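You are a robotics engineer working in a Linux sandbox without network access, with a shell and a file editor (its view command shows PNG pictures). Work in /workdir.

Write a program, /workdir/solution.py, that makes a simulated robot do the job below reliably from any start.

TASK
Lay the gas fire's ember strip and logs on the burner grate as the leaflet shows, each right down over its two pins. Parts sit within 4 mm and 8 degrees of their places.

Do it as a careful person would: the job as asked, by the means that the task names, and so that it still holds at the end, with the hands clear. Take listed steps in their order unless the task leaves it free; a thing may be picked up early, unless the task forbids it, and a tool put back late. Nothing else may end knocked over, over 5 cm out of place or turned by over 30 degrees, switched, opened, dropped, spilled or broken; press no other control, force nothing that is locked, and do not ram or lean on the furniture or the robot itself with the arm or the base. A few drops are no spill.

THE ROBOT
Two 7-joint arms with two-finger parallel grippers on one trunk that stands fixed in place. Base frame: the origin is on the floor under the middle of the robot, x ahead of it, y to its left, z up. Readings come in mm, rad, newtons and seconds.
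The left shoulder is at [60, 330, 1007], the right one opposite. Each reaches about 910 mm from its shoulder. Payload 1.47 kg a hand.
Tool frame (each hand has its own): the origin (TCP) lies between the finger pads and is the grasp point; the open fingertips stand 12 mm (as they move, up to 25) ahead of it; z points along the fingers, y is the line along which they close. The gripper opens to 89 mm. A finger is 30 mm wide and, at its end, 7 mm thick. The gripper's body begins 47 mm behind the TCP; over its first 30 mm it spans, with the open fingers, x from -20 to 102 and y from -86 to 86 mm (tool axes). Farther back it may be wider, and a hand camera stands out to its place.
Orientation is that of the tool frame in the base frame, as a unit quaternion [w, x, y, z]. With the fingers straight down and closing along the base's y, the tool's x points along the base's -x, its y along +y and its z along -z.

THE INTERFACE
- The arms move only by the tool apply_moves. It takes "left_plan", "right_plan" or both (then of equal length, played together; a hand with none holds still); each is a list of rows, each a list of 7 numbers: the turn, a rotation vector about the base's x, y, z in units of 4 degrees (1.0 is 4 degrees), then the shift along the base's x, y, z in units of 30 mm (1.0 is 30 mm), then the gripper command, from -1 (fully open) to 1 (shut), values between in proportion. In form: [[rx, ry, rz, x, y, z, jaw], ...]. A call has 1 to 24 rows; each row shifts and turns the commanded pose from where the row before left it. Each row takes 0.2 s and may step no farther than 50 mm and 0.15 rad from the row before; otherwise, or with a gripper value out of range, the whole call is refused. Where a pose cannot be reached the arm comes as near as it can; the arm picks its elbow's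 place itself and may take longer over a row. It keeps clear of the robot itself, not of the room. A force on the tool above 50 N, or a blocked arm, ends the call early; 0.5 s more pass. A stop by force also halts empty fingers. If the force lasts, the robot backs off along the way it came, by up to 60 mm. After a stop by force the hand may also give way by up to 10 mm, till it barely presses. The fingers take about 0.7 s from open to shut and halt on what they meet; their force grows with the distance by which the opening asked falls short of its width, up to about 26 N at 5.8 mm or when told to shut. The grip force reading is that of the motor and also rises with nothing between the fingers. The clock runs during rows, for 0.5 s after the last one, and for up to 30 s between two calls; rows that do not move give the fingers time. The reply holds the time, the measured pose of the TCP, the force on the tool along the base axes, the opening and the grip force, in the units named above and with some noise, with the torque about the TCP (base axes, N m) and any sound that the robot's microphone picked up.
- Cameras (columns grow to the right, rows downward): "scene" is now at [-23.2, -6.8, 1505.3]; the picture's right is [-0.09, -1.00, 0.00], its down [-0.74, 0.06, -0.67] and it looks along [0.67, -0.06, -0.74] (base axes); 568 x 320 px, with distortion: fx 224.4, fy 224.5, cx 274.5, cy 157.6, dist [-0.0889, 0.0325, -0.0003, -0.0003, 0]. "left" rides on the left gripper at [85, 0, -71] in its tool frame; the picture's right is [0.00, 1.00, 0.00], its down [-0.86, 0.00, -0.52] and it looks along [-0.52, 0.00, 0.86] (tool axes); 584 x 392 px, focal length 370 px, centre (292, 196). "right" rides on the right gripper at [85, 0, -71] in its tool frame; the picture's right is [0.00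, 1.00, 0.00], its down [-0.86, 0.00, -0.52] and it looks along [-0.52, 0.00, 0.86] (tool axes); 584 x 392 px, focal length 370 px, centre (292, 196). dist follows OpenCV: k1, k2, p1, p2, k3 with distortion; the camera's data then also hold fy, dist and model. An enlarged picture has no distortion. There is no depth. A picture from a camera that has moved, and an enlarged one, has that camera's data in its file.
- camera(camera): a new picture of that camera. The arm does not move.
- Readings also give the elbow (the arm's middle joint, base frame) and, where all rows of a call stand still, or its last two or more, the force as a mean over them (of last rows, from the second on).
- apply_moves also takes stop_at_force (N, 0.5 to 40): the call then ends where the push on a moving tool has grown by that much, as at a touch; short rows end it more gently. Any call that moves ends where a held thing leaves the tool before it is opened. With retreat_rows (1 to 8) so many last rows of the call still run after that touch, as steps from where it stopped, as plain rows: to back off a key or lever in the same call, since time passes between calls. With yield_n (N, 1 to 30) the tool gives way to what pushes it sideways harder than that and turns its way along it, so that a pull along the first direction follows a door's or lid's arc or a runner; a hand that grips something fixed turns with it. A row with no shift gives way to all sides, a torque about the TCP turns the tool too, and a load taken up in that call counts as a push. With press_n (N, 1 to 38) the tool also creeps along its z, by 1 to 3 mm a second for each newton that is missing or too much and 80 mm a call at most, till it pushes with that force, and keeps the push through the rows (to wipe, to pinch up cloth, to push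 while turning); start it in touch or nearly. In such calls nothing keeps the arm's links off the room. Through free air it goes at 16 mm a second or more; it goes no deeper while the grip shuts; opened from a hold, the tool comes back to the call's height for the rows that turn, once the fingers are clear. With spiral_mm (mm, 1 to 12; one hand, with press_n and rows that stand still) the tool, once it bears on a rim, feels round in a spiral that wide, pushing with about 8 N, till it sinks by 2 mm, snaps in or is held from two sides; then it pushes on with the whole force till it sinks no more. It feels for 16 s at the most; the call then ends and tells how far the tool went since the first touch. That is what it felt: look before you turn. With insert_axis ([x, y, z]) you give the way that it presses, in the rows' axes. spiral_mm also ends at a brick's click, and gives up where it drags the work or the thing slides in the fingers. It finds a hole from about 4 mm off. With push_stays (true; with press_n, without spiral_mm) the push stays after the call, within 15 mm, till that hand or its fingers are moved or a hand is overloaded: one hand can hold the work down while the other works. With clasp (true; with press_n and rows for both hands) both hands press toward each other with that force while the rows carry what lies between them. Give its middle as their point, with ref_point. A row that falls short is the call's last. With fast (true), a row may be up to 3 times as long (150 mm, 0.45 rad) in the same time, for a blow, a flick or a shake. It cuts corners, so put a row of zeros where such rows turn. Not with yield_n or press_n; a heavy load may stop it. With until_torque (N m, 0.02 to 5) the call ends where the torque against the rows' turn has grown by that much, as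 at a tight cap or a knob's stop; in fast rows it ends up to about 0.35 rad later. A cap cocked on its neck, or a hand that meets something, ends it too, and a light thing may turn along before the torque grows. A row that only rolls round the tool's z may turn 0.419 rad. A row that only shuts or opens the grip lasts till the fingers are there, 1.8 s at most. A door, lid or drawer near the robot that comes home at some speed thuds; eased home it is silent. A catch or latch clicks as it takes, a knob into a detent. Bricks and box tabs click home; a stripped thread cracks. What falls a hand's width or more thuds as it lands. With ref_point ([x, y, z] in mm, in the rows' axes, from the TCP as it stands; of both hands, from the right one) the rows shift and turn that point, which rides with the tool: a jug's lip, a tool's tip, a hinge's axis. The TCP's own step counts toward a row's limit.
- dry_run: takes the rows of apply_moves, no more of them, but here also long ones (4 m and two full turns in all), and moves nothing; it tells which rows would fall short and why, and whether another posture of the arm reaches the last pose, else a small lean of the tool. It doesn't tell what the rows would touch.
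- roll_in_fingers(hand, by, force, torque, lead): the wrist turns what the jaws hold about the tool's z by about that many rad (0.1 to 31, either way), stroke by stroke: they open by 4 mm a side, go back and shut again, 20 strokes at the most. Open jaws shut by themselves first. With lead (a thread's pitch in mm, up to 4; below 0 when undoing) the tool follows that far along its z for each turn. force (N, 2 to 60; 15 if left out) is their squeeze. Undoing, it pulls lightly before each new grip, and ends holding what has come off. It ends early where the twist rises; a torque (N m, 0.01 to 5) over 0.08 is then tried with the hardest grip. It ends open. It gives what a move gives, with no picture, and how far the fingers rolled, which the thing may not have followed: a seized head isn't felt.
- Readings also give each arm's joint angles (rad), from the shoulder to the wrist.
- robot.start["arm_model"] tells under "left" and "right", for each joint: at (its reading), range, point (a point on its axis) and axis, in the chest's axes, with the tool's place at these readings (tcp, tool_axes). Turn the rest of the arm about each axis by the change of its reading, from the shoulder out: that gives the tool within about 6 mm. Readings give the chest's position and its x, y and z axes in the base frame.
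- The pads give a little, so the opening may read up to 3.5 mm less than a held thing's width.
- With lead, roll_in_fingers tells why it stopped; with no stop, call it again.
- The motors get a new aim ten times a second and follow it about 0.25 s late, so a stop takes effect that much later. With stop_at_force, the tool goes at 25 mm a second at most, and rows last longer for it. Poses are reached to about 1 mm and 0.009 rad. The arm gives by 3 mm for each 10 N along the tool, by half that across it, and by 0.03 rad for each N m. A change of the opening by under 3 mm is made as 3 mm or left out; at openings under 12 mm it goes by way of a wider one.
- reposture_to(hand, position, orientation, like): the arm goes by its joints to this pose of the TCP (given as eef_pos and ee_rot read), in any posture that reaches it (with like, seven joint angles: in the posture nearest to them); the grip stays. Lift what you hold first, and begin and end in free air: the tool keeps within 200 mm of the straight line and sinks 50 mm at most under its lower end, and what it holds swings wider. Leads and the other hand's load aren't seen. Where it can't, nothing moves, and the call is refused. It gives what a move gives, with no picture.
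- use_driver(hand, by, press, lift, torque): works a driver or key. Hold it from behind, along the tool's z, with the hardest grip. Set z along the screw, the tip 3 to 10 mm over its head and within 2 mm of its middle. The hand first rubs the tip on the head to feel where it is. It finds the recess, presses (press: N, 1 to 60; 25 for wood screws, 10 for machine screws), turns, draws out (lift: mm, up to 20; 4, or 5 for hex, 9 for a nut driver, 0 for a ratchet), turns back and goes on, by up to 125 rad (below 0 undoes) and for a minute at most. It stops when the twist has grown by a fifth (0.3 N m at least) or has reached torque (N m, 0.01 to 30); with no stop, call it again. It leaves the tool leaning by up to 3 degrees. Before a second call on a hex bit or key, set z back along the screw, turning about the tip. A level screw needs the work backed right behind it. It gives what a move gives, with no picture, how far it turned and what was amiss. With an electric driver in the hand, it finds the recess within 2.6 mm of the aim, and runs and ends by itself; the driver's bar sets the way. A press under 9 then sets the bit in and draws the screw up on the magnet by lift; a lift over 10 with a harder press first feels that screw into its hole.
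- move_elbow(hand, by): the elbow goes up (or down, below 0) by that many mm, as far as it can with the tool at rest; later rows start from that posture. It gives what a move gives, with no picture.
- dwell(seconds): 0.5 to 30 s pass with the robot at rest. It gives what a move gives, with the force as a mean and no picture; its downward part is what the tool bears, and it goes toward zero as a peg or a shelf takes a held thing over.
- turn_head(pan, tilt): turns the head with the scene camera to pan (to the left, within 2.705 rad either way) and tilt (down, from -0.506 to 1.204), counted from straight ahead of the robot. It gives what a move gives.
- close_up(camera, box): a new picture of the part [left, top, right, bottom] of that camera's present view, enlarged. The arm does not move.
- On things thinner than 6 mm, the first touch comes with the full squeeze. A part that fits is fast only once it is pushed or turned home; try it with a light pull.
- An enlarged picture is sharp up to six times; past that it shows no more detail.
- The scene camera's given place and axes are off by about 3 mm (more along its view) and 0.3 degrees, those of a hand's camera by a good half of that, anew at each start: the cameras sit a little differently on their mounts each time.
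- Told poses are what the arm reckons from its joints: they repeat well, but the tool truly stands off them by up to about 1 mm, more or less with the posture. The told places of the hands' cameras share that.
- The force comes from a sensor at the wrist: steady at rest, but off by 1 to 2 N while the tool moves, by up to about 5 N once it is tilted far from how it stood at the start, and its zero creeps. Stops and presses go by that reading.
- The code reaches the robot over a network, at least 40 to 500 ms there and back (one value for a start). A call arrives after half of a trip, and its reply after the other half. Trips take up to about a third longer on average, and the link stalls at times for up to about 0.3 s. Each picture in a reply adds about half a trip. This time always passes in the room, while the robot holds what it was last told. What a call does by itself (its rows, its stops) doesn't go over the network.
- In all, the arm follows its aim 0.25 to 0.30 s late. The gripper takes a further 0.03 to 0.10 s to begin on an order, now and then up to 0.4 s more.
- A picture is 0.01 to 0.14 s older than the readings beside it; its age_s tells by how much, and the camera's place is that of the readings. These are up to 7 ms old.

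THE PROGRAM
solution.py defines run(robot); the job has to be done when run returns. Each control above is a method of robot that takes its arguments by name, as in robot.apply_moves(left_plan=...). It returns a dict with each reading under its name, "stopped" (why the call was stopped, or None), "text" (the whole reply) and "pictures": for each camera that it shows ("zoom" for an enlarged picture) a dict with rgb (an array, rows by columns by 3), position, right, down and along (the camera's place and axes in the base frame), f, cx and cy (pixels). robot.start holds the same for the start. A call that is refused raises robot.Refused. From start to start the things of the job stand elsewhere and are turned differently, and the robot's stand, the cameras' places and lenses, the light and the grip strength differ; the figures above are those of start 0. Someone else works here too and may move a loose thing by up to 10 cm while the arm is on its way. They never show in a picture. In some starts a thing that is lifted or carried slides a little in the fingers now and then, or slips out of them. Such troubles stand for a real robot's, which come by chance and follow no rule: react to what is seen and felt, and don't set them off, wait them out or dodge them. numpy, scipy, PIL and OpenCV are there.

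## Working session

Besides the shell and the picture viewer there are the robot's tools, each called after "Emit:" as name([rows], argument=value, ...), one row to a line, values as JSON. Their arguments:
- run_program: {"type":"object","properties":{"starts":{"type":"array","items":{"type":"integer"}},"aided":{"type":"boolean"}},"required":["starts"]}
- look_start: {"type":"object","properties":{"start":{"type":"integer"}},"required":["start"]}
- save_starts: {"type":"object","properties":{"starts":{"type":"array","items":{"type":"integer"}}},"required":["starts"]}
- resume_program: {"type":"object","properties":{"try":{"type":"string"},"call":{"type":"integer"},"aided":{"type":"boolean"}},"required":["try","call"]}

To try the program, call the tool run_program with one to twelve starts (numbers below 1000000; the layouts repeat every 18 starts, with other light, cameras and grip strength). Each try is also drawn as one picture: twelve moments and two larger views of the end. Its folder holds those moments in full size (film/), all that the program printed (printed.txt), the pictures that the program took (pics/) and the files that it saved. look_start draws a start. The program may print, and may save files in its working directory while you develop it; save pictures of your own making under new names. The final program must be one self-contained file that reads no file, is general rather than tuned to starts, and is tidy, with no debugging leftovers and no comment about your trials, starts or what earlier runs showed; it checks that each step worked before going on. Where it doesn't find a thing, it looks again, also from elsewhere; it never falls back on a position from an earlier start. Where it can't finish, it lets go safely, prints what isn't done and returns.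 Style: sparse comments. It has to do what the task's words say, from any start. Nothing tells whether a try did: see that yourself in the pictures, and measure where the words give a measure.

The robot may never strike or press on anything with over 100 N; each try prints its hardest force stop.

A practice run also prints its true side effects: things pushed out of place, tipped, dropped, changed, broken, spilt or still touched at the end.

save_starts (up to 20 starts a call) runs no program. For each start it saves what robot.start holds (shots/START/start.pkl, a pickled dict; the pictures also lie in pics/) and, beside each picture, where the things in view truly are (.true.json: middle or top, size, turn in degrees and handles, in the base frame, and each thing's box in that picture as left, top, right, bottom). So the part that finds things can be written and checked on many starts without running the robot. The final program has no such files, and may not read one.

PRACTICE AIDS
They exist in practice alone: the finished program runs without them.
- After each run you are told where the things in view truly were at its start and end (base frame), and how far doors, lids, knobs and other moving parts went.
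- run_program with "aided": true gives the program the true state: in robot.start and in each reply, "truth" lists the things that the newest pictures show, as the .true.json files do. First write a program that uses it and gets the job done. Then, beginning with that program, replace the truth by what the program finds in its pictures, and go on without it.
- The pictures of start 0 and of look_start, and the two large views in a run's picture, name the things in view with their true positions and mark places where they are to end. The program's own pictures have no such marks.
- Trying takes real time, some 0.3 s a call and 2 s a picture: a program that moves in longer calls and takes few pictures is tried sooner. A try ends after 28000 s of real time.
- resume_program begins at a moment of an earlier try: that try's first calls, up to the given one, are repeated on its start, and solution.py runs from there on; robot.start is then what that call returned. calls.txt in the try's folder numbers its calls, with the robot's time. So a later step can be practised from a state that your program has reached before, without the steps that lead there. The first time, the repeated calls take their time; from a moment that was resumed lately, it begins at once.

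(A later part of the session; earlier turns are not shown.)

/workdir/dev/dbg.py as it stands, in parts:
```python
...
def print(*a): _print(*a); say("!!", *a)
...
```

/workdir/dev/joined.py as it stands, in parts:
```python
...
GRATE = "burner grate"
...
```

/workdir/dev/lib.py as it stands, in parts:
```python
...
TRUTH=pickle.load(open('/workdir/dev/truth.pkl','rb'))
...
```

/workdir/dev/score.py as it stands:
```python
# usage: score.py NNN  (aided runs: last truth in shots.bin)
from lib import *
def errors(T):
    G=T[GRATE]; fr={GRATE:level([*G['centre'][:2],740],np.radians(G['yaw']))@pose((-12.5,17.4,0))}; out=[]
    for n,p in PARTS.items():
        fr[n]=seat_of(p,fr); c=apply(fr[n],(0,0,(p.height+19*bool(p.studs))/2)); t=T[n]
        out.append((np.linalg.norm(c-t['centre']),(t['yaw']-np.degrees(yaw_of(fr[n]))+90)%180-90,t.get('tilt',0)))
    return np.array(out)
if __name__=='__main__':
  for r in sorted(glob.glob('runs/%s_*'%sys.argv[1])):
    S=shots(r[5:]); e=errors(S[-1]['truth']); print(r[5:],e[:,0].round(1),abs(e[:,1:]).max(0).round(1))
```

Emit:
run_program(starts=[112,113,114,115,116,117,118,119,120,121,122,123])

```text
start 112: the program ran to its end; ended at 498 s after 303 calls; force stops 0; side effects: none; picture: runs/028_start112/film.png
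truly, at the start (base frame, mm): burner grate middle [685.0, -117.0, 778.0], turned -83.0 degrees; ember strip middle [690.0, 224.0, 751.0], turned -2.0 degrees; long oak log middle [701.0, 150.0, 773.0], turned 5.0 degrees; charred log middle [614.0, -564.0, 773.0], turned -43.0 degrees; split log middle [696.0, -377.0, 773.0], turned 3.0 degrees; birch log middle [671.0, -454.0, 767.0], turned -8.0 degrees; grey log middle [729.0, 334.0, 767.0], turned 70.0 degrees; thin branch middle [854.0, -570.0, 753.0], turned 161.0 degrees
truly, at the end (base frame, mm): burner grate middle [685.0, -117.0, 778.0], turned -83.0 degrees; ember strip middle [618.0, -113.0, 801.0], turned -83.0 degrees; long oak log middle [764.0, -95.0, 823.0], turned 97.0 degrees; charred log middle [654.0, 5.0, 823.0], turned 97.0 degrees; split log middle [677.0, -182.0, 823.0], turned -83.0 degrees; birch log middle [706.0, -20.0, 865.0], turned -26.0 degrees; grey log middle [723.0, -163.0, 865.0], turned 21.0 degrees; thin branch middle [714.0, -92.0, 887.0], turned -83.0 degrees
All seven parts are down over their pins.

start 113: the program ran to its end; ended at 580 s after 363 calls; force stops 0; side effects: none; picture: runs/028_start113/film.png
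truly, at the start (base frame, mm): burner grate middle [727.0, -169.0, 778.0], turned -97.0 degrees; ember strip middle [707.0, 183.0, 751.0], turned -4.0 degrees; long oak log middle [738.0, 93.0, 773.0], turned -4.0 degrees; charred log middle [597.0, -663.0, 773.0], turned 116.0 degrees; split log middle [652.0, -423.0, 773.0], turned -3.0 degrees; birch log middle [620.0, -499.0, 767.0], turned -170.0 degrees; grey log middle [637.0, 271.0, 767.0], turned 159.0 degrees; thin branch middle [812.0, -568.0, 753.0], turned 90.0 degrees
truly, at the end (base frame, mm): burner grate middle [727.0, -169.0, 778.0], turned -97.0 degrees; ember strip middle [665.0, -149.0, 801.0], turned -97.0 degrees; long oak log middle [809.0, -168.0, 823.0], turned 83.0 degrees; charred log middle [729.0, -43.0, 823.0], turned 83.0 degrees; split log middle [705.0, -230.0, 823.0], turned 83.0 degrees; birch log middle [772.0, -80.0, 865.0], turned 139.0 degrees; grey log middle [754.0, -225.0, 865.0], turned -173.0 degrees; thin branch middle [764.0, -153.0, 887.0], turned -97.0 degrees
Setback: the fingers missed the ember strip.
All seven parts are down over their pins.

start 114: the program ran to its end; ended at 568 s after 383 calls; force stops 0; side effects: none; picture: runs/028_start114/film.png
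truly, at the start (base frame, mm): burner grate middle [666.0, -144.0, 778.0], turned -89.0 degrees; ember strip middle [752.0, 208.0, 751.0], turned -8.0 degrees; long oak log middle [691.0, 99.0, 773.0], turned 1.0 degrees; charred log middle [574.0, -675.0, 773.0], turned 2.0 degrees; split log middle [686.0, -401.0, 773.0], turned 3.0 degrees; birch log middle [677.0, -506.0, 767.0], turned -15.0 degrees; grey log middle [646.0, 346.0, 767.0], turned -56.0 degrees; thin branch middle [889.0, -366.0, 753.0], turned 120.0 degrees
truly, at the end (base frame, mm): burner grate middle [666.0, -144.0, 778.0], turned -89.0 degrees; ember strip middle [600.0, -133.0, 801.0], turned -89.0 degrees; long oak log middle [747.0, -130.0, 823.0], turned 91.0 degrees; charred log middle [647.0, -20.0, 823.0], turned 91.0 degrees; split log middle [653.0, -207.0, 823.0], turned -89.0 degrees; birch log middle [696.0, -50.0, 865.0], turned -31.0 degrees; grey log middle [701.0, -194.0, 865.0], turned 16.0 degrees; thin branch middle [699.0, -122.0, 887.0], turned 91.0 degrees
Setback: the fingers missed the grey log.
All seven parts are down over their pins.

start 115: the program ran to its end; ended at 492 s after 306 calls; force stops 0; side effects: none; picture: runs/028_start115/film.png
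truly, at the start (base frame, mm): burner grate middle [681.0, -95.0, 778.0], turned -92.0 degrees; ember strip middle [711.0, 232.0, 751.0], turned -1.0 degrees; long oak log middle [704.0, 160.0, 773.0], turned 0.0 degrees; charred log middle [630.0, -593.0, 773.0], turned 34.0 degrees; split log middle [668.0, -372.0, 773.0], turned 0.0 degrees; birch log middle [669.0, -454.0, 767.0], turned 13.0 degrees; grey log middle [691.0, 351.0, 767.0], turned 74.0 degrees; thin branch middle [853.0, -505.0, 753.0], turned 80.0 degrees
truly, at the end (base frame, mm): burner grate middle [681.0, -95.0, 778.0], turned -92.0 degrees; ember strip middle [616.0, -80.0, 801.0], turned -92.0 degrees; long oak log middle [762.0, -85.0, 823.0], turned 88.0 degrees; charred log middle [670.0, 30.0, 823.0], turned 88.0 degrees; split log middle [663.0, -157.0, 823.0], turned 88.0 degrees; birch log middle [716.0, -2.0, 865.0], turned -35.0 degrees; grey log middle [711.0, -146.0, 865.0], turned 12.0 degrees; thin branch middle [713.0, -74.0, 887.0], turned -92.0 degrees
All seven parts are down over their pins.

start 116: the program ran to its end; ended at 387 s after 311 calls; force stops 0; side effects: none; picture: runs/028_start116/film.png
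truly, at the start (base frame, mm): burner grate middle [717.0, 15.0, 778.0], turned 1.0 degrees; ember strip middle [669.0, 276.0, 751.0], turned 2.0 degrees; long oak log middle [727.0, 213.0, 773.0], turned 0.0 degrees; charred log middle [591.0, -531.0, 773.0], turned 147.0 degrees; split log middle [628.0, -248.0, 773.0], turned 2.0 degrees; birch log middle [661.0, -416.0, 767.0], turned -13.0 degrees; grey log middle [709.0, 433.0, 767.0], turned -33.0 degrees; thin branch middle [818.0, -379.0, 753.0], turned -106.0 degrees
truly, at the end (base frame, mm): burner grate middle [717.0, 15.0, 778.0], turned 1.0 degrees; ember strip middle [708.0, -51.0, 801.0], turned 1.0 degrees; long oak log middle [704.0, 95.0, 823.0], turned 1.0 degrees; charred log middle [594.0, -3.0, 823.0], turned -179.0 degrees; split log middle [780.0, 1.0, 823.0], turned 1.0 degrees; birch log middle [624.0, 46.0, 865.0], turned 58.0 degrees; grey log middle [768.0, 49.0, 865.0], turned -74.0 degrees; thin branch middle [695.0, 47.0, 887.0], turned -178.0 degrees
All seven parts are down over their pins.

start 117: the program ran to its end; ended at 505 s after 302 calls; force stops 0; side effects: none; picture: runs/028_start117/film.png
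truly, at the start (base frame, mm): burner grate middle [677.0, -119.0, 778.0], turned 86.0 degrees; ember strip middle [748.0, 220.0, 751.0], turned 6.0 degrees; long oak log middle [748.0, 131.0, 773.0], turned -1.0 degrees; charred log middle [664.0, -643.0, 773.0], turned 156.0 degrees; split log middle [635.0, -361.0, 773.0], turned -1.0 degrees; birch log middle [640.0, -510.0, 767.0], turned -39.0 degrees; grey log middle [681.0, 300.0, 767.0], turned -5.0 degrees
truly, at the end (base frame, mm): burner grate middle [677.0, -119.0, 778.0], turned 86.0 degrees; ember strip middle [741.0, -134.0, 801.0], turned 86.0 degrees; long oak log middle [596.0, -125.0, 823.0], turned -94.0 degrees; charred log middle [683.0, -244.0, 823.0], turned 86.0 degrees; split log middle [696.0, -57.0, 823.0], turned 86.0 degrees; birch log middle [637.0, -210.0, 865.0], turned -37.0 degrees; grey log middle [647.0, -66.0, 865.0], turned 10.0 degrees; thin branch middle [641.0, -138.0, 887.0], turned -94.0 degrees
All seven parts are down over their pins.

start 118: the program ran to its end; ended at 446 s after 342 calls; force stops 0; side effects: none; picture: runs/028_start118/film.png
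truly, at the start (base frame, mm): burner grate middle [696.0, -63.0, 778.0], turned -94.0 degrees; ember strip middle [699.0, 280.0, 751.0], turned 2.0 degrees; long oak log middle [742.0, 200.0, 773.0], turned -1.0 degrees; charred log middle [732.0, -601.0, 773.0], turned -87.0 degrees; split log middle [647.0, -314.0, 773.0], turned -1.0 degrees; birch log middle [665.0, -411.0, 767.0], turned -1.0 degrees; grey log middle [656.0, 377.0, 767.0], turned 23.0 degrees; thin branch middle [878.0, -445.0, 753.0], turned 97.0 degrees
truly, at the end (base frame, mm): burner grate middle [696.0, -63.0, 778.0], turned -94.0 degrees; ember strip middle [631.0, -46.0, 801.0], turned -94.0 degrees; long oak log middle [778.0, -57.0, 823.0], turned -94.0 degrees; charred log middle [690.0, 63.0, 823.0], turned 86.0 degrees; split log middle [676.0, -124.0, 823.0], turned 86.0 degrees; birch log middle [735.0, 29.0, 865.0], turned -38.0 degrees; grey log middle [725.0, -115.0, 865.0], turned 10.0 degrees; thin branch middle [730.0, -43.0, 887.0], turned -94.0 degrees
Setback: the right hand didn't arrive: stopped in row 13 (right hand): the held thing left the tool; the commanded pose is now the measured one.
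All seven parts are down over their pins.

start 119: the program ran to its end; ended at 575 s after 412 calls; force stops 0; side effects: none; picture: runs/028_start119/film.png
truly, at the start (base frame, mm): burner grate middle [663.0, -162.0, 778.0], turned -89.0 degrees; ember strip middle [777.0, 201.0, 751.0], turned 6.0 degrees; long oak log middle [712.0, 102.0, 773.0], turned 1.0 degrees; charred log middle [650.0, -626.0, 773.0], turned 21.0 degrees; split log middle [625.0, -420.0, 773.0], turned -1.0 degrees; birch log middle [603.0, -521.0, 767.0], turned -9.0 degrees; grey log middle [703.0, 346.0, 767.0], turned 36.0 degrees; thin branch middle [882.0, -516.0, 753.0], turned -99.0 degrees
truly, at the end (base frame, mm): burner grate middle [663.0, -162.0, 778.0], turned -89.0 degrees; ember strip middle [598.0, -152.0, 801.0], turned -89.0 degrees; long oak log middle [743.0, -148.0, 823.0], turned 91.0 degrees; charred log middle [645.0, -37.0, 823.0], turned 91.0 degrees; split log middle [648.0, -225.0, 823.0], turned 92.0 degrees; birch log middle [694.0, -68.0, 865.0], turned -32.0 degrees; grey log middle [697.0, -212.0, 865.0], turned 16.0 degrees; thin branch middle [694.0, -140.0, 887.0], turned -89.0 degrees
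Setback: the right hand didn't arrive: stopped in row 5 (right hand): the held thing left the tool; the commanded pose is now the measured one.
Setback: the right hand didn't arrive: stopped in row 5 (right hand): the held thing left the tool; the commanded pose is now the measured one.
All seven parts are down over their pins.

start 120: the program ran to its end; ended at 546 s after 368 calls; force stops 0; side effects: none; picture: runs/028_start120/film.png
truly, at the start (base frame, mm): burner grate middle [708.0, -103.0, 778.0], turned -84.0 degrees; ember strip middle [668.0, 255.0, 751.0], turned 6.0 degrees; long oak log middle [710.0, 145.0, 773.0], turned 0.0 degrees; charred log middle [633.0, -613.0, 773.0], turned -18.0 degrees; split log middle [735.0, -348.0, 773.0], turned 1.0 degrees; birch log middle [618.0, -453.0, 767.0], turned 174.0 degrees; grey log middle [648.0, 421.0, 767.0], turned 125.0 degrees; thin branch middle [854.0, -489.0, 753.0], turned 176.0 degrees
truly, at the end (base frame, mm): burner grate middle [708.0, -103.0, 778.0], turned -84.0 degrees; ember strip middle [642.0, -98.0, 801.0], turned 96.0 degrees; long oak log middle [787.0, -83.0, 823.0], turned 96.0 degrees; charred log middle [680.0, 19.0, 823.0], turned 96.0 degrees; split log middle [699.0, -167.0, 823.0], turned -84.0 degrees; birch log middle [731.0, -6.0, 865.0], turned 153.0 degrees; grey log middle [746.0, -149.0, 865.0], turned -160.0 degrees; thin branch middle [739.0, -78.0, 887.0], turned -84.0 degrees
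Setback: the grey log is no longer where it was.
All seven parts are down over their pins.

start 121: the program ran to its end; ended at 460 s after 340 calls; force stops 0; side effects: none; picture: runs/028_start121/film.png
truly, at the start (base frame, mm): burner grate middle [737.0, -179.0, 778.0], turned -175.0 degrees; ember strip middle [694.0, 134.0, 751.0], turned 10.0 degrees; long oak log middle [726.0, 44.0, 773.0], turned -2.0 degrees; charred log middle [690.0, -659.0, 773.0], turned 175.0 degrees; split log middle [655.0, -456.0, 773.0], turned 175.0 degrees; birch log middle [632.0, -545.0, 767.0], turned 6.0 degrees; grey log middle [600.0, 215.0, 767.0], turned 6.0 degrees; thin branch middle [838.0, -560.0, 753.0], turned 102.0 degrees
truly, at the end (base frame, mm): burner grate middle [737.0, -179.0, 778.0], turned -175.0 degrees; ember strip middle [743.0, -112.0, 801.0], turned 5.0 degrees; long oak log middle [757.0, -257.0, 823.0], turned 5.0 degrees; charred log middle [859.0, -151.0, 823.0], turned -174.0 degrees; split log middle [673.0, -168.0, 823.0], turned -175.0 degrees; birch log middle [833.0, -202.0, 865.0], turned 63.0 degrees; grey log middle [691.0, -216.0, 865.0], turned -71.0 degrees; thin branch middle [763.0, -209.0, 887.0], turned -174.0 degrees
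Setback: the right hand didn't arrive: stopped in row 6 (right hand): the held thing left the tool; the commanded pose is now the measured one.
All seven parts are down over their pins.

start 122: the program ran to its end; ended at 480 s after 329 calls; force stops 0; side effects: none; picture: runs/028_start122/film.png
truly, at the start (base frame, mm): burner grate middle [742.0, -118.0, 778.0], turned -6.0 degrees; ember strip middle [715.0, 241.0, 751.0], turned 4.0 degrees; long oak log middle [752.0, 129.0, 773.0], turned 12.0 degrees; charred log middle [593.0, -599.0, 773.0], turned -47.0 degrees; split log middle [626.0, -330.0, 773.0], turned -14.0 degrees; birch log middle [610.0, -425.0, 767.0], turned -5.0 degrees; grey log middle [750.0, 385.0, 767.0], turned 85.0 degrees; thin branch middle [903.0, -485.0, 753.0], turned -174.0 degrees
truly, at the end (base frame, mm): burner grate middle [742.0, -118.0, 778.0], turned -6.0 degrees; ember strip middle [723.0, -181.0, 801.0], turned -6.0 degrees; long oak log middle [739.0, -37.0, 823.0], turned -6.0 degrees; charred log middle [617.0, -119.0, 823.0], turned -6.0 degrees; split log middle [803.0, -140.0, 823.0], turned -6.0 degrees; birch log middle [652.0, -75.0, 865.0], turned 50.0 degrees; grey log middle [795.0, -91.0, 865.0], turned 98.0 degrees; thin branch middle [724.0, -84.0, 887.0], turned 173.0 degrees
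Setback: the long oak log is no longer where it was.
All seven parts are down over their pins.

start 123: the program ran to its end; ended at 514 s after 333 calls; force stops 0; side effects: none; picture: runs/028_start123/film.png
truly, at the start (base frame, mm): burner grate middle [652.0, -153.0, 778.0], turned -92.0 degrees; ember strip middle [704.0, 186.0, 751.0], turned 0.0 degrees; long oak log middle [710.0, 99.0, 773.0], turned -1.0 degrees; charred log middle [645.0, -679.0, 773.0], turned -125.0 degrees; split log middle [720.0, -420.0, 773.0], turned 1.0 degrees; birch log middle [623.0, -549.0, 767.0], turned 1.0 degrees; grey log middle [694.0, 297.0, 767.0], turned 57.0 degrees; thin branch middle [815.0, -260.0, 753.0], turned 92.0 degrees
truly, at the end (base frame, mm): burner grate middle [652.0, -153.0, 778.0], turned -92.0 degrees; ember strip middle [586.0, -138.0, 801.0], turned -91.0 degrees; long oak log middle [733.0, -142.0, 823.0], turned 88.0 degrees; charred log middle [640.0, -27.0, 823.0], turned -91.0 degrees; split log middle [635.0, -216.0, 823.0], turned -92.0 degrees; birch log middle [687.0, -60.0, 865.0], turned -35.0 degrees; grey log middle [683.0, -204.0, 865.0], turned 13.0 degrees; thin branch middle [686.0, -132.0, 887.0], turned 88.0 degrees
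All seven parts are down over their pins.
```

```bash
cd /workdir; cat > dev/end028.txt <<'EOF'
112 685 -117 778 -83 618 -113 801 -83 764 -95 823 97 654 5 823 97 677 -182 823 -83 706 -20 865 -26 723 -163 865 21 714 -92 887 -83
113 727 -169 778 -97 665 -149 801 -97 809 -168 823 83 729 -43 823 83 705 -230 823 83 772 -80 865 139 754 -225 865 -173 764 -153 887 -97
114 666 -144 778 -89 600 -133 801 -89 747 -130 823 91 647 -20 823 91 653 -207 823 -89 696 -50 865 -31 701 -194 865 16 699 -122 887 91
115 681 -95 778 -92 616 -80 801 -92 762 -85 823 88 670 30 823 88 663 -157 823 88 716 -2 865 -35 711 -146 865 12 713 -74 887 -92
116 717 15 778 1 708 -51 801 1 704 95 823 1 594 -3 823 -179 780 1 823 1 624 46 865 58 768 49 865 -74 695 47 887 -178
117 677 -119 778 86 741 -134 801 86 596 -125 823 -94 683 -244 823 86 696 -57 823 86 637 -210 865 -37 647 -66 865 10 641 -138 887 -94
118 696 -63 778 -94 631 -46 801 -94 778 -57 823 -94 690 63 823 86 676 -124 823 86 735 29 865 -38 725 -115 865 10 730 -43 887 -94
119 663 -162 778 -89 598 -152 801 -89 743 -148 823 91 645 -37 823 91 648 -225 823 92 694 -68 865 -32 697 -212 865 16 694 -140 887 -89
120 708 -103 778 -84 642 -98 801 96 787 -83 823 96 680 19 823 96 699 -167 823 -84 731 -6 865 153 746 -149 865 -160 739 -78 887 -84
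121 737 -179 778 -175 743 -112 801 5 757 -257 823 5 859 -151 823 -174 673 -168 823 -175 833 -202 865 63 691 -216 865 -71 763 -209 887 -174
122 742 -118 778 -6 723 -181 801 -6 739 -37 823 -6 617 -119 823 -6 803 -140 823 -6 652 -75 865 50 795 -91 865 98 724 -84 887 173
123 652 -153 778 -92 586 -138 801 -91 733 -142 823 88 640 -27 823 -91 635 -216 823 -92 687 -60 865 -35 683 -204 865 13 686 -132 887 88
EOF
cat > dev/endscore.py <<'EOF'
from score import *
N=[GRATE,'ember strip','long oak log','charred log','split log','birch log','grey log','thin branch']
for l in open(sys.argv[1]):
    v=np.array(l.split(),float); T={n:dict(centre=r[:3],yaw=r[3]) for n,r in zip(N,v[1:].reshape(8,4))}
    t=TRUTH[int(v[0])%18]; g=t[GRATE] if isinstance(t,dict) else next(x for x in t if x['name']==GRATE)
    assert abs(np.array(g['centre'])-T[GRATE]['centre']).max()<.6
    T[GRATE]=g; e=errors(T); print(int(v[0]),e[:,0].round(1),'deg %.1f'%abs(e[:,1]).max())
EOF
python3 dev/endscore.py dev/end028.txt
```

```text
112 [0.8 0.7 1.3 0.8 0.8 0.5 1.1] deg 0.6
113 [1.3 1.7 1.3 2.  2.5 1.2 2.6] deg 0.9
114 [0.6 0.7 1.3 1.8 1.6 1.2 0.8] deg 1.1
115 [0.3 0.6 0.7 0.7 1.1 1.2 1.5] deg 0.6
116 [2.4 1.1 0.6 1.9 1.7 1.4 0.5] deg 1.0
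117 [2.  1.  1.1 1.1 1.3 1.  1.9] deg 0.6
118 [0.7 1.2 0.7 0.8 0.5 0.9 0.5] deg 0.9
119 [1.5 0.7 1.  0.8 0.9 0.6 1.4] deg 1.0
120 [0.7 1.  0.6 0.9 0.6 0.7 0.8] deg 0.6
121 [1.1 1.5 1.4 2.3 1.1 1.5 1.5] deg 1.1
122 [0.7 1.2 0.7 1.6 0.6 0.9 0.9] deg 1.0
123 [1.2 1.4 1.3 1.3 0.5 1.2 0.6] deg 1.0
```

View /workdir/runs/028_start113/film.png

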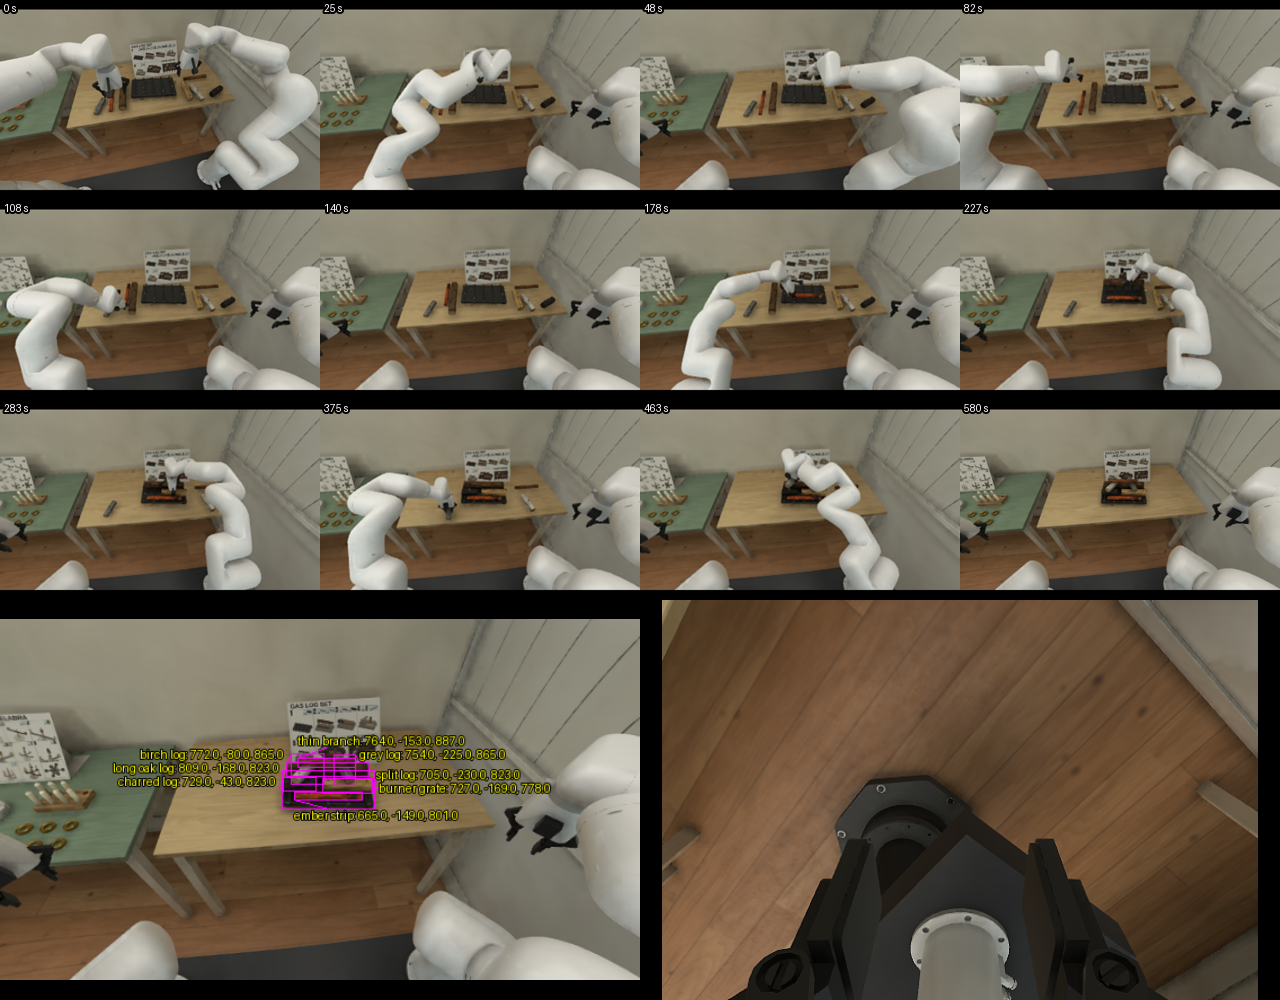

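Emit:
run_program(starts=[124,125,126,127,128,129,130,131,132,133,134,135])

```text
start 124: the program ran to its end; ended at 530 s after 368 calls; force stops 0; side effects: none; picture: runs/029_start124/film.png
truly, at the start (base frame, mm): burner grate middle [700.0, -109.0, 778.0], turned -89.0 degrees; ember strip middle [733.0, 240.0, 751.0], turned 2.0 degrees; long oak log middle [750.0, 147.0, 773.0], turned -6.0 degrees; charred log middle [753.0, -577.0, 773.0], turned 86.0 degrees; split log middle [641.0, -358.0, 773.0], turned 176.0 degrees; birch log middle [716.0, -455.0, 767.0], turned 0.0 degrees; grey log middle [713.0, 334.0, 767.0], turned -33.0 degrees; thin branch middle [878.0, -368.0, 753.0], turned 180.0 degrees
truly, at the end (base frame, mm): burner grate middle [700.0, -109.0, 778.0], turned -89.0 degrees; ember strip middle [634.0, -100.0, 801.0], turned -89.0 degrees; long oak log middle [780.0, -95.0, 823.0], turned 91.0 degrees; charred log middle [682.0, 15.0, 823.0], turned 91.0 degrees; split log middle [686.0, -172.0, 823.0], turned -89.0 degrees; birch log middle [731.0, -15.0, 865.0], turned -32.0 degrees; grey log middle [734.0, -159.0, 865.0], turned 16.0 degrees; thin branch middle [732.0, -87.0, 887.0], turned -88.0 degrees
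All seven parts are down over their pins.

start 125: the program ran to its end; ended at 467 s after 340 calls; force stops 0; side effects: none; picture: runs/029_start125/film.png
truly, at the start (base frame, mm): burner grate middle [711.0, -165.0, 778.0], turned -94.0 degrees; ember strip middle [688.0, 211.0, 751.0], turned 176.0 degrees; long oak log middle [723.0, 87.0, 773.0], turned -2.0 degrees; charred log middle [567.0, -598.0, 773.0], turned 93.0 degrees; split log middle [663.0, -417.0, 773.0], turned 4.0 degrees; birch log middle [671.0, -564.0, 767.0], turned -88.0 degrees; grey log middle [712.0, 324.0, 767.0], turned -56.0 degrees; thin branch middle [837.0, -584.0, 753.0], turned 55.0 degrees
truly, at the end (base frame, mm): burner grate middle [711.0, -165.0, 778.0], turned -94.0 degrees; ember strip middle [647.0, -149.0, 801.0], turned 86.0 degrees; long oak log middle [793.0, -159.0, 823.0], turned 86.0 degrees; charred log middle [705.0, -40.0, 823.0], turned 86.0 degrees; split log middle [691.0, -226.0, 823.0], turned 86.0 degrees; birch log middle [750.0, -73.0, 865.0], turned -37.0 degrees; grey log middle [741.0, -218.0, 865.0], turned 11.0 degrees; thin branch middle [745.0, -146.0, 887.0], turned 86.0 degrees
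All seven parts are down over their pins.

start 126: the program ran to its end; ended at 566 s after 347 calls; force stops 0; side effects: none; picture: runs/029_start126/film.png
truly, at the start (base frame, mm): burner grate middle [725.0, -122.0, 778.0], turned -85.0 degrees; ember strip middle [648.0, 235.0, 751.0], turned 5.0 degrees; long oak log middle [743.0, 144.0, 773.0], turned 7.0 degrees; charred log middle [628.0, -609.0, 773.0], turned 127.0 degrees; split log middle [629.0, -382.0, 773.0], turned -1.0 degrees; birch log middle [628.0, -465.0, 767.0], turned 7.0 degrees; grey log middle [623.0, 367.0, 767.0], turned 162.0 degrees; thin branch middle [807.0, -533.0, 753.0], turned -61.0 degrees
truly, at the end (base frame, mm): burner grate middle [725.0, -122.0, 778.0], turned -85.0 degrees; ember strip middle [659.0, -115.0, 801.0], turned 95.0 degrees; long oak log middle [805.0, -102.0, 823.0], turned 95.0 degrees; charred log middle [698.0, 2.0, 823.0], turned 95.0 degrees; split log middle [715.0, -186.0, 823.0], turned 95.0 degrees; birch log middle [749.0, -25.0, 865.0], turned -28.0 degrees; grey log middle [762.0, -168.0, 865.0], turned -160.0 degrees; thin branch middle [755.0, -96.0, 887.0], turned -85.0 degrees
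Setback: the right hand didn't arrive: stopped in row 9 (right hand): the held thing left the tool; the commanded pose is now the measured one.
All seven parts are down over their pins.

start 127: the program ran to its end; ended at 862 s after 512 calls; force stops 0; side effects: none; picture: runs/029_start127/film.png
truly, at the start (base frame, mm): burner grate middle [648.0, -125.0, 778.0], turned -89.0 degrees; ember strip middle [746.0, 244.0, 751.0], turned -7.0 degrees; long oak log middle [749.0, 133.0, 773.0], turned 1.0 degrees; charred log middle [627.0, -605.0, 773.0], turned 102.0 degrees; split log middle [640.0, -372.0, 773.0], turned 6.0 degrees; birch log middle [677.0, -472.0, 767.0], turned -1.0 degrees; grey log middle [575.0, 368.0, 767.0], turned -56.0 degrees; thin branch middle [916.0, -491.0, 753.0], turned 152.0 degrees
truly, at the end (base frame, mm): burner grate middle [648.0, -125.0, 778.0], turned -89.0 degrees; ember strip middle [581.0, -114.0, 801.0], turned -89.0 degrees; long oak log middle [727.0, -110.0, 823.0], turned 91.0 degrees; charred log middle [630.0, 0.0, 823.0], turned 91.0 degrees; split log middle [634.0, -187.0, 823.0], turned 91.0 degrees; birch log middle [678.0, -31.0, 865.0], turned -32.0 degrees; grey log middle [681.0, -174.0, 865.0], turned 16.0 degrees; thin branch middle [681.0, -102.0, 887.0], turned 91.0 degrees
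Setback: the right hand didn't arrive: stopped in row 3 (right hand): the held thing left the tool; the commanded pose is now the measured one.
Setback: the right hand didn't arrive: stopped in row 24 (right hand): the held thing left the tool; the commanded pose is now the measured one.
All seven parts are down over their pins.

start 128: the program ran to its end; ended at 449 s after 333 calls; force stops 0; side effects: none; picture: runs/029_start128/film.png
truly, at the start (base frame, mm): burner grate middle [655.0, -128.0, 778.0], turned -89.0 degrees; ember strip middle [677.0, 255.0, 751.0], turned 14.0 degrees; long oak log middle [724.0, 145.0, 773.0], turned 4.0 degrees; charred log middle [656.0, -589.0, 773.0], turned -74.0 degrees; split log middle [632.0, -375.0, 773.0], turned 0.0 degrees; birch log middle [602.0, -445.0, 767.0], turned -5.0 degrees; grey log middle [684.0, 394.0, 767.0], turned -17.0 degrees; thin branch middle [842.0, -222.0, 753.0], turned -104.0 degrees
truly, at the end (base frame, mm): burner grate middle [655.0, -128.0, 778.0], turned -89.0 degrees; ember strip middle [590.0, -118.0, 801.0], turned -88.0 degrees; long oak log middle [735.0, -114.0, 823.0], turned 91.0 degrees; charred log middle [638.0, -3.0, 823.0], turned 92.0 degrees; split log middle [642.0, -191.0, 823.0], turned 91.0 degrees; birch log middle [686.0, -33.0, 865.0], turned -32.0 degrees; grey log middle [689.0, -177.0, 865.0], turned 16.0 degrees; thin branch middle [687.0, -104.0, 887.0], turned -89.0 degrees
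All seven parts are down over their pins.

start 129: the program ran to its end; ended at 525 s after 384 calls; force stops 0; side effects: none; picture: runs/029_start129/film.png
truly, at the start (base frame, mm): burner grate middle [671.0, -164.0, 778.0], turned -85.0 degrees; ember strip middle [685.0, 187.0, 751.0], turned 179.0 degrees; long oak log middle [710.0, 95.0, 773.0], turned 0.0 degrees; charred log middle [663.0, -663.0, 773.0], turned 179.0 degrees; split log middle [626.0, -413.0, 773.0], turned 3.0 degrees; birch log middle [661.0, -522.0, 767.0], turned -28.0 degrees; grey log middle [649.0, 298.0, 767.0], turned 57.0 degrees; thin branch middle [864.0, -233.0, 753.0], turned -87.0 degrees
truly, at the end (base frame, mm): burner grate middle [671.0, -164.0, 778.0], turned -85.0 degrees; ember strip middle [604.0, -157.0, 801.0], turned -85.0 degrees; long oak log middle [750.0, -146.0, 823.0], turned 95.0 degrees; charred log middle [646.0, -40.0, 823.0], turned -85.0 degrees; split log middle [660.0, -228.0, 823.0], turned 95.0 degrees; birch log middle [697.0, -69.0, 865.0], turned -29.0 degrees; grey log middle [707.0, -212.0, 865.0], turned 19.0 degrees; thin branch middle [702.0, -140.0, 887.0], turned -86.0 degrees
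Setback: the left hand didn't arrive: stopped in row 6 (left hand): the held thing left the tool; the commanded pose is now the measured one.
Setback: the right hand didn't arrive: stopped in row 8 (right hand): the held thing left the tool; the commanded pose is now the measured one.
All seven parts are down over their pins.

start 130: the program ran to its end; ended at 518 s after 356 calls; force stops 0; side effects: none; picture: runs/029_start130/film.png
truly, at the start (base frame, mm): burner grate middle [685.0, -117.0, 778.0], turned -83.0 degrees; ember strip middle [690.0, 224.0, 751.0], turned -2.0 degrees; long oak log middle [701.0, 150.0, 773.0], turned 5.0 degrees; charred log middle [614.0, -564.0, 773.0], turned -43.0 degrees; split log middle [696.0, -377.0, 773.0], turned 3.0 degrees; birch log middle [671.0, -454.0, 767.0], turned -8.0 degrees; grey log middle [729.0, 334.0, 767.0], turned 70.0 degrees; thin branch middle [854.0, -570.0, 753.0], turned 161.0 degrees
truly, at the end (base frame, mm): burner grate middle [685.0, -117.0, 778.0], turned -83.0 degrees; ember strip middle [618.0, -113.0, 801.0], turned -83.0 degrees; long oak log middle [763.0, -96.0, 823.0], turned 97.0 degrees; charred log middle [654.0, 5.0, 823.0], turned 97.0 degrees; split log middle [677.0, -181.0, 823.0], turned -83.0 degrees; birch log middle [706.0, -20.0, 865.0], turned -26.0 degrees; grey log middle [723.0, -163.0, 865.0], turned 21.0 degrees; thin branch middle [714.0, -92.0, 887.0], turned -83.0 degrees
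Setback: the grey log is no longer where it was.
All seven parts are down over their pins.

start 131: the program ran to its end; ended at 544 s after 335 calls; force stops 0; side effects: none; picture: runs/029_start131/film.png
truly, at the start (base frame, mm): burner grate middle [727.0, -169.0, 778.0], turned -97.0 degrees; ember strip middle [707.0, 183.0, 751.0], turned -4.0 degrees; long oak log middle [738.0, 93.0, 773.0], turned -4.0 degrees; charred log middle [597.0, -663.0, 773.0], turned 116.0 degrees; split log middle [652.0, -423.0, 773.0], turned -3.0 degrees; birch log middle [620.0, -499.0, 767.0], turned -170.0 degrees; grey log middle [637.0, 271.0, 767.0], turned 159.0 degrees; thin branch middle [812.0, -568.0, 753.0], turned 90.0 degrees
truly, at the end (base frame, mm): burner grate middle [727.0, -169.0, 778.0], turned -97.0 degrees; ember strip middle [665.0, -149.0, 801.0], turned -97.0 degrees; long oak log middle [809.0, -167.0, 823.0], turned 83.0 degrees; charred log middle [728.0, -44.0, 823.0], turned 83.0 degrees; split log middle [705.0, -230.0, 823.0], turned 83.0 degrees; birch log middle [772.0, -81.0, 865.0], turned 140.0 degrees; grey log middle [754.0, -223.0, 865.0], turned -173.0 degrees; thin branch middle [764.0, -152.0, 887.0], turned -97.0 degrees
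All seven parts are down over their pins.

start 132: the program ran to its end; ended at 587 s after 335 calls; force stops 0; side effects: none; picture: runs/029_start132/film.png
truly, at the start (base frame, mm): burner grate middle [666.0, -144.0, 778.0], turned -89.0 degrees; ember strip middle [752.0, 208.0, 751.0], turned -8.0 degrees; long oak log middle [691.0, 99.0, 773.0], turned 1.0 degrees; charred log middle [574.0, -675.0, 773.0], turned 2.0 degrees; split log middle [686.0, -401.0, 773.0], turned 3.0 degrees; birch log middle [677.0, -506.0, 767.0], turned -15.0 degrees; grey log middle [646.0, 346.0, 767.0], turned -56.0 degrees; thin branch middle [889.0, -366.0, 753.0], turned 120.0 degrees
truly, at the end (base frame, mm): burner grate middle [666.0, -144.0, 778.0], turned -89.0 degrees; ember strip middle [601.0, -134.0, 801.0], turned -89.0 degrees; long oak log middle [746.0, -130.0, 823.0], turned 92.0 degrees; charred log middle [648.0, -20.0, 823.0], turned 92.0 degrees; split log middle [653.0, -207.0, 823.0], turned -89.0 degrees; birch log middle [697.0, -50.0, 865.0], turned -32.0 degrees; grey log middle [701.0, -193.0, 865.0], turned 16.0 degrees; thin branch middle [699.0, -122.0, 887.0], turned 92.0 degrees
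All seven parts are down over their pins.

start 133: the program ran to its end; ended at 526 s after 307 calls; force stops 0; side effects: none; picture: runs/029_start133/film.png
truly, at the start (base frame, mm): burner grate middle [681.0, -95.0, 778.0], turned -92.0 degrees; ember strip middle [711.0, 232.0, 751.0], turned -1.0 degrees; long oak log middle [704.0, 160.0, 773.0], turned 0.0 degrees; charred log middle [630.0, -593.0, 773.0], turned 34.0 degrees; split log middle [668.0, -372.0, 773.0], turned 0.0 degrees; birch log middle [669.0, -454.0, 767.0], turned 13.0 degrees; grey log middle [691.0, 351.0, 767.0], turned 74.0 degrees; thin branch middle [853.0, -505.0, 753.0], turned 80.0 degrees; drip pan middle [575.0, 924.0, 745.0], turned -90.0 degrees; drip pan middle [663.0, 924.0, 745.0], turned -90.0 degrees; drip pan middle [575.0, 1012.0, 745.0], turned -90.0 degrees
truly, at the end (base frame, mm): burner grate middle [681.0, -95.0, 778.0], turned -92.0 degrees; ember strip middle [617.0, -80.0, 801.0], turned -92.0 degrees; long oak log middle [762.0, -86.0, 823.0], turned 88.0 degrees; charred log middle [671.0, 30.0, 823.0], turned 88.0 degrees; split log middle [664.0, -157.0, 823.0], turned 88.0 degrees; birch log middle [717.0, -4.0, 865.0], turned -35.0 degrees; grey log middle [713.0, -147.0, 865.0], turned 12.0 degrees; thin branch middle [715.0, -75.0, 887.0], turned -92.0 degrees
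All seven parts are down over their pins.

start 134: the program ran to its end; ended at 387 s after 300 calls; force stops 0; side effects: none; picture: runs/029_start134/film.png
truly, at the start (base frame, mm): burner grate middle [717.0, 15.0, 778.0], turned 1.0 degrees; ember strip middle [669.0, 276.0, 751.0], turned 2.0 degrees; long oak log middle [727.0, 213.0, 773.0], turned 0.0 degrees; charred log middle [591.0, -531.0, 773.0], turned 147.0 degrees; split log middle [628.0, -248.0, 773.0], turned 2.0 degrees; birch log middle [661.0, -416.0, 767.0], turned -13.0 degrees; grey log middle [709.0, 433.0, 767.0], turned -33.0 degrees; thin branch middle [818.0, -379.0, 753.0], turned -106.0 degrees
truly, at the end (base frame, mm): burner grate middle [717.0, 15.0, 778.0], turned 1.0 degrees; ember strip middle [707.0, -52.0, 801.0], turned 1.0 degrees; long oak log middle [704.0, 95.0, 823.0], turned 1.0 degrees; charred log middle [594.0, -3.0, 823.0], turned -178.0 degrees; split log middle [782.0, 1.0, 823.0], turned 1.0 degrees; birch log middle [625.0, 46.0, 865.0], turned 58.0 degrees; grey log middle [768.0, 49.0, 865.0], turned -74.0 degrees; thin branch middle [696.0, 48.0, 887.0], turned -179.0 degrees
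All seven parts are down over their pins.

start 135: the program ran to its end; ended at 460 s after 341 calls; force stops 0; side effects: none; picture: runs/029_start135/film.png
truly, at the start (base frame, mm): burner grate middle [677.0, -119.0, 778.0], turned 86.0 degrees; ember strip middle [748.0, 220.0, 751.0], turned 6.0 degrees; long oak log middle [748.0, 131.0, 773.0], turned -1.0 degrees; charred log middle [664.0, -643.0, 773.0], turned 156.0 degrees; split log middle [635.0, -361.0, 773.0], turned -1.0 degrees; birch log middle [640.0, -510.0, 767.0], turned -39.0 degrees; grey log middle [681.0, 300.0, 767.0], turned -5.0 degrees; thin branch middle [908.0, -516.0, 753.0], turned 179.0 degrees
truly, at the end (base frame, mm): burner grate middle [677.0, -119.0, 778.0], turned 86.0 degrees; ember strip middle [741.0, -135.0, 801.0], turned 86.0 degrees; long oak log middle [595.0, -125.0, 823.0], turned -94.0 degrees; charred log middle [684.0, -243.0, 823.0], turned -94.0 degrees; split log middle [696.0, -57.0, 823.0], turned 86.0 degrees; birch log middle [638.0, -210.0, 865.0], turned -37.0 degrees; grey log middle [648.0, -66.0, 865.0], turned 11.0 degrees; thin branch middle [643.0, -137.0, 887.0], turned -94.0 degrees
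Setback: the right hand didn't arrive: stopped in row 7 (right hand): the held thing left the tool; the commanded pose is now the measured one.
All seven parts are down over their pins.
```

```bash
cd /workdir; cat > dev/end029.txt <<'EOF'
124 700 -109 778 -89 634 -100 801 -89 780 -95 823 91 682 15 823 91 686 -172 823 -89 731 -15 865 -32 734 -159 865 16 732 -87 887 -88
125 711 -165 778 -94 647 -149 801 86 793 -159 823 86 705 -40 823 86 691 -226 823 86 750 -73 865 -37 741 -218 865 11 745 -146 887 86
126 725 -122 778 -85 659 -115 801 95 805 -102 823 95 698 2 823 95 715 -186 823 95 749 -25 865 -28 762 -168 865 -160 755 -96 887 -85
127 648 -125 778 -89 581 -114 801 -89 727 -110 823 91 630 0 823 91 634 -187 823 91 678 -31 865 -32 681 -174 865 16 681 -102 887 91
128 655 -128 778 -89 590 -118 801 -88 735 -114 823 91 638 -3 823 92 642 -191 823 91 686 -33 865 -32 689 -177 865 16 687 -104 887 -89
129 671 -164 778 -85 604 -157 801 -85 750 -146 823 95 646 -40 823 -85 660 -228 823 95 697 -69 865 -29 707 -212 865 19 702 -140 887 -86
130 685 -117 778 -83 618 -113 801 -83 763 -96 823 97 654 5 823 97 677 -181 823 -83 706 -20 865 -26 723 -163 865 21 714 -92 887 -83
131 727 -169 778 -97 665 -149 801 -97 809 -167 823 83 728 -44 823 83 705 -230 823 83 772 -81 865 140 754 -223 865 -173 764 -152 887 -97
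132 666 -144 778 -89 601 -134 801 -89 746 -130 823 92 648 -20 823 92 653 -207 823 -89 697 -50 865 -32 701 -193 865 16 699 -122 887 92
133 681 -95 778 -92 617 -80 801 -92 762 -86 823 88 671 30 823 88 664 -157 823 88 717 -4 865 -35 713 -147 865 12 715 -75 887 -92
134 717 15 778 1 707 -52 801 1 704 95 823 1 594 -3 823 -178 782 1 823 1 625 46 865 58 768 49 865 -74 696 48 887 -179
135 677 -119 778 86 741 -135 801 86 595 -125 823 -94 684 -243 823 -94 696 -57 823 86 638 -210 865 -37 648 -66 865 11 643 -137 887 -94
EOF
python3 dev/endscore.py dev/end029.txt; cmp solution.py dev/final_028.py && cmp solution.py runs/029_start135/solution.py && echo same; grep -n "^import\|^from" solution.py; cat runs/02[89]_*/printed.txt | cut -c1-45 | sort | uniq -c; grep -l "left the tool" runs/02[89]_*/printed.txt | wc -l
```

```text
124 [2.4 0.7 0.6 1.  0.9 0.6 0.5] deg 1.0
125 [1.1 1.2 0.7 1.1 1.3 0.9 0.6] deg 0.4
126 [0.3 1.  0.7 1.3 1.1 1.  1.5] deg 0.4
127 [1.5 1.9 0.9 0.8 0.9 1.2 0.9] deg 0.4
128 [1.5 0.7 1.3 0.7 0.8 0.9 1.6] deg 1.0
129 [0.9 1.6 1.4 1.5 1.5 2.1 0.7] deg 1.0
130 [0.8 1.5 0.7 0.8 0.8 0.5 1.1] deg 0.6
131 [1.3 0.8 1.3 1.4 0.9 1.6 2. ] deg 0.6
132 [1.5 0.7 1.3 1.  1.6 0.6 0.8] deg 1.0
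133 [0.9 0.8 0.7 1.1 1.5 1.6 0.9] deg 0.6
134 [2.  1.1 2.3 1.9 1.7 2.4 1.6] deg 1.0
135 [1.1 1.2 1.1 1.9 1.  0.6 1.5] deg 0.4
same
5:from the prongs.
7:import itertools
8:from collections import namedtuple
9:from functools import lru_cache
11:import cv2
12:import numpy as np
13:from scipy.optimize import least_squares
14:from scipy.spatial.transform import Rotation
     24 All seven parts are down over their pins.
      1 Setback: the fingers missed the ember strip.
      1 Setback: the fingers missed the grey log.
      2 Setback: the grey log is no longer where it w
      1 Setback: the left hand didn't arrive: stopped
      1 Setback: the long oak log is no longer where 
      9 Setback: the right hand didn't arrive: stoppe
7
```

View /workdir/runs/029_start127/film.png

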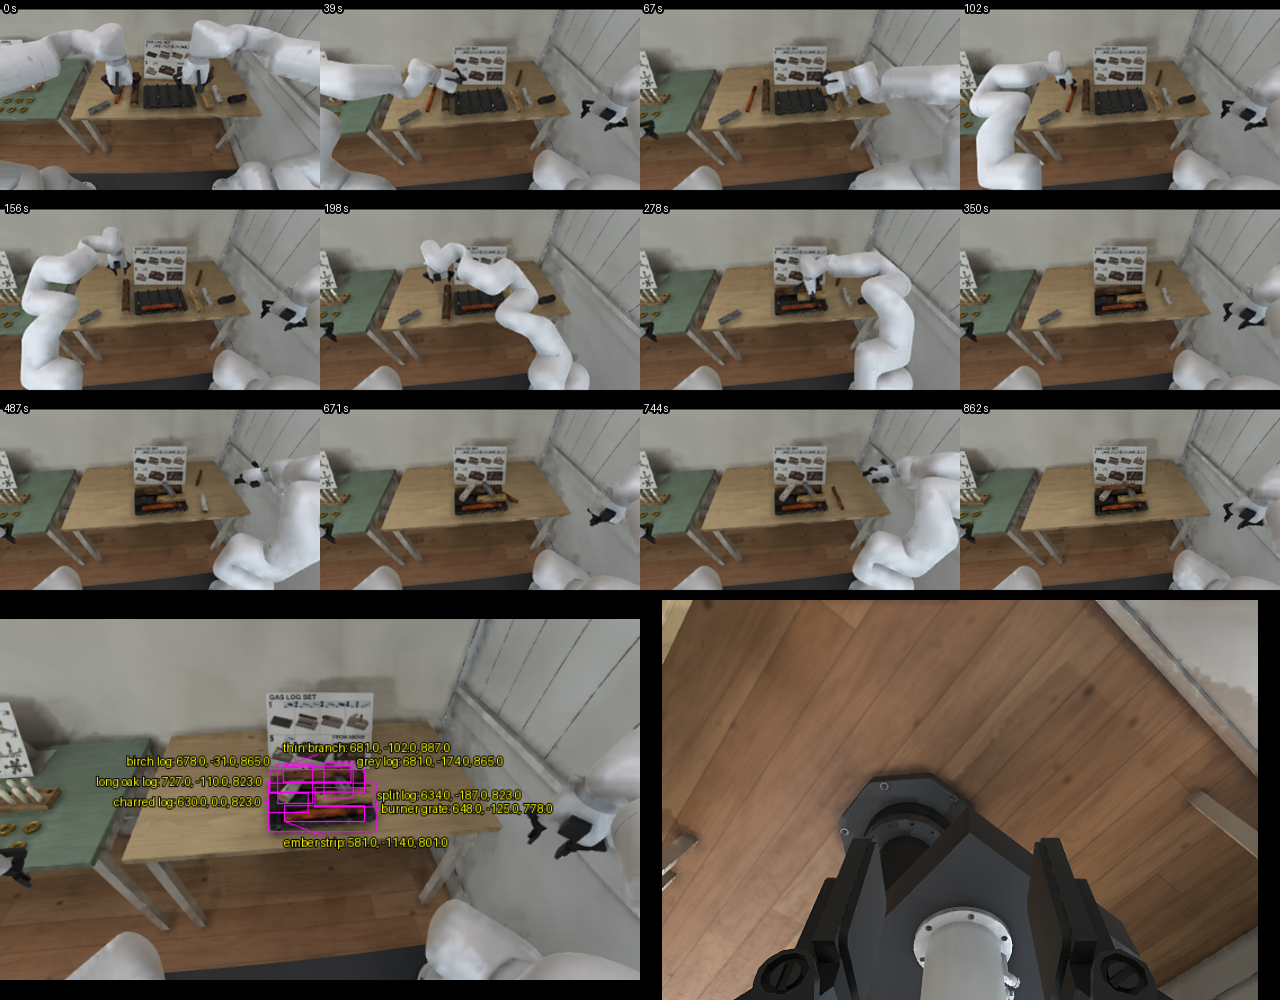

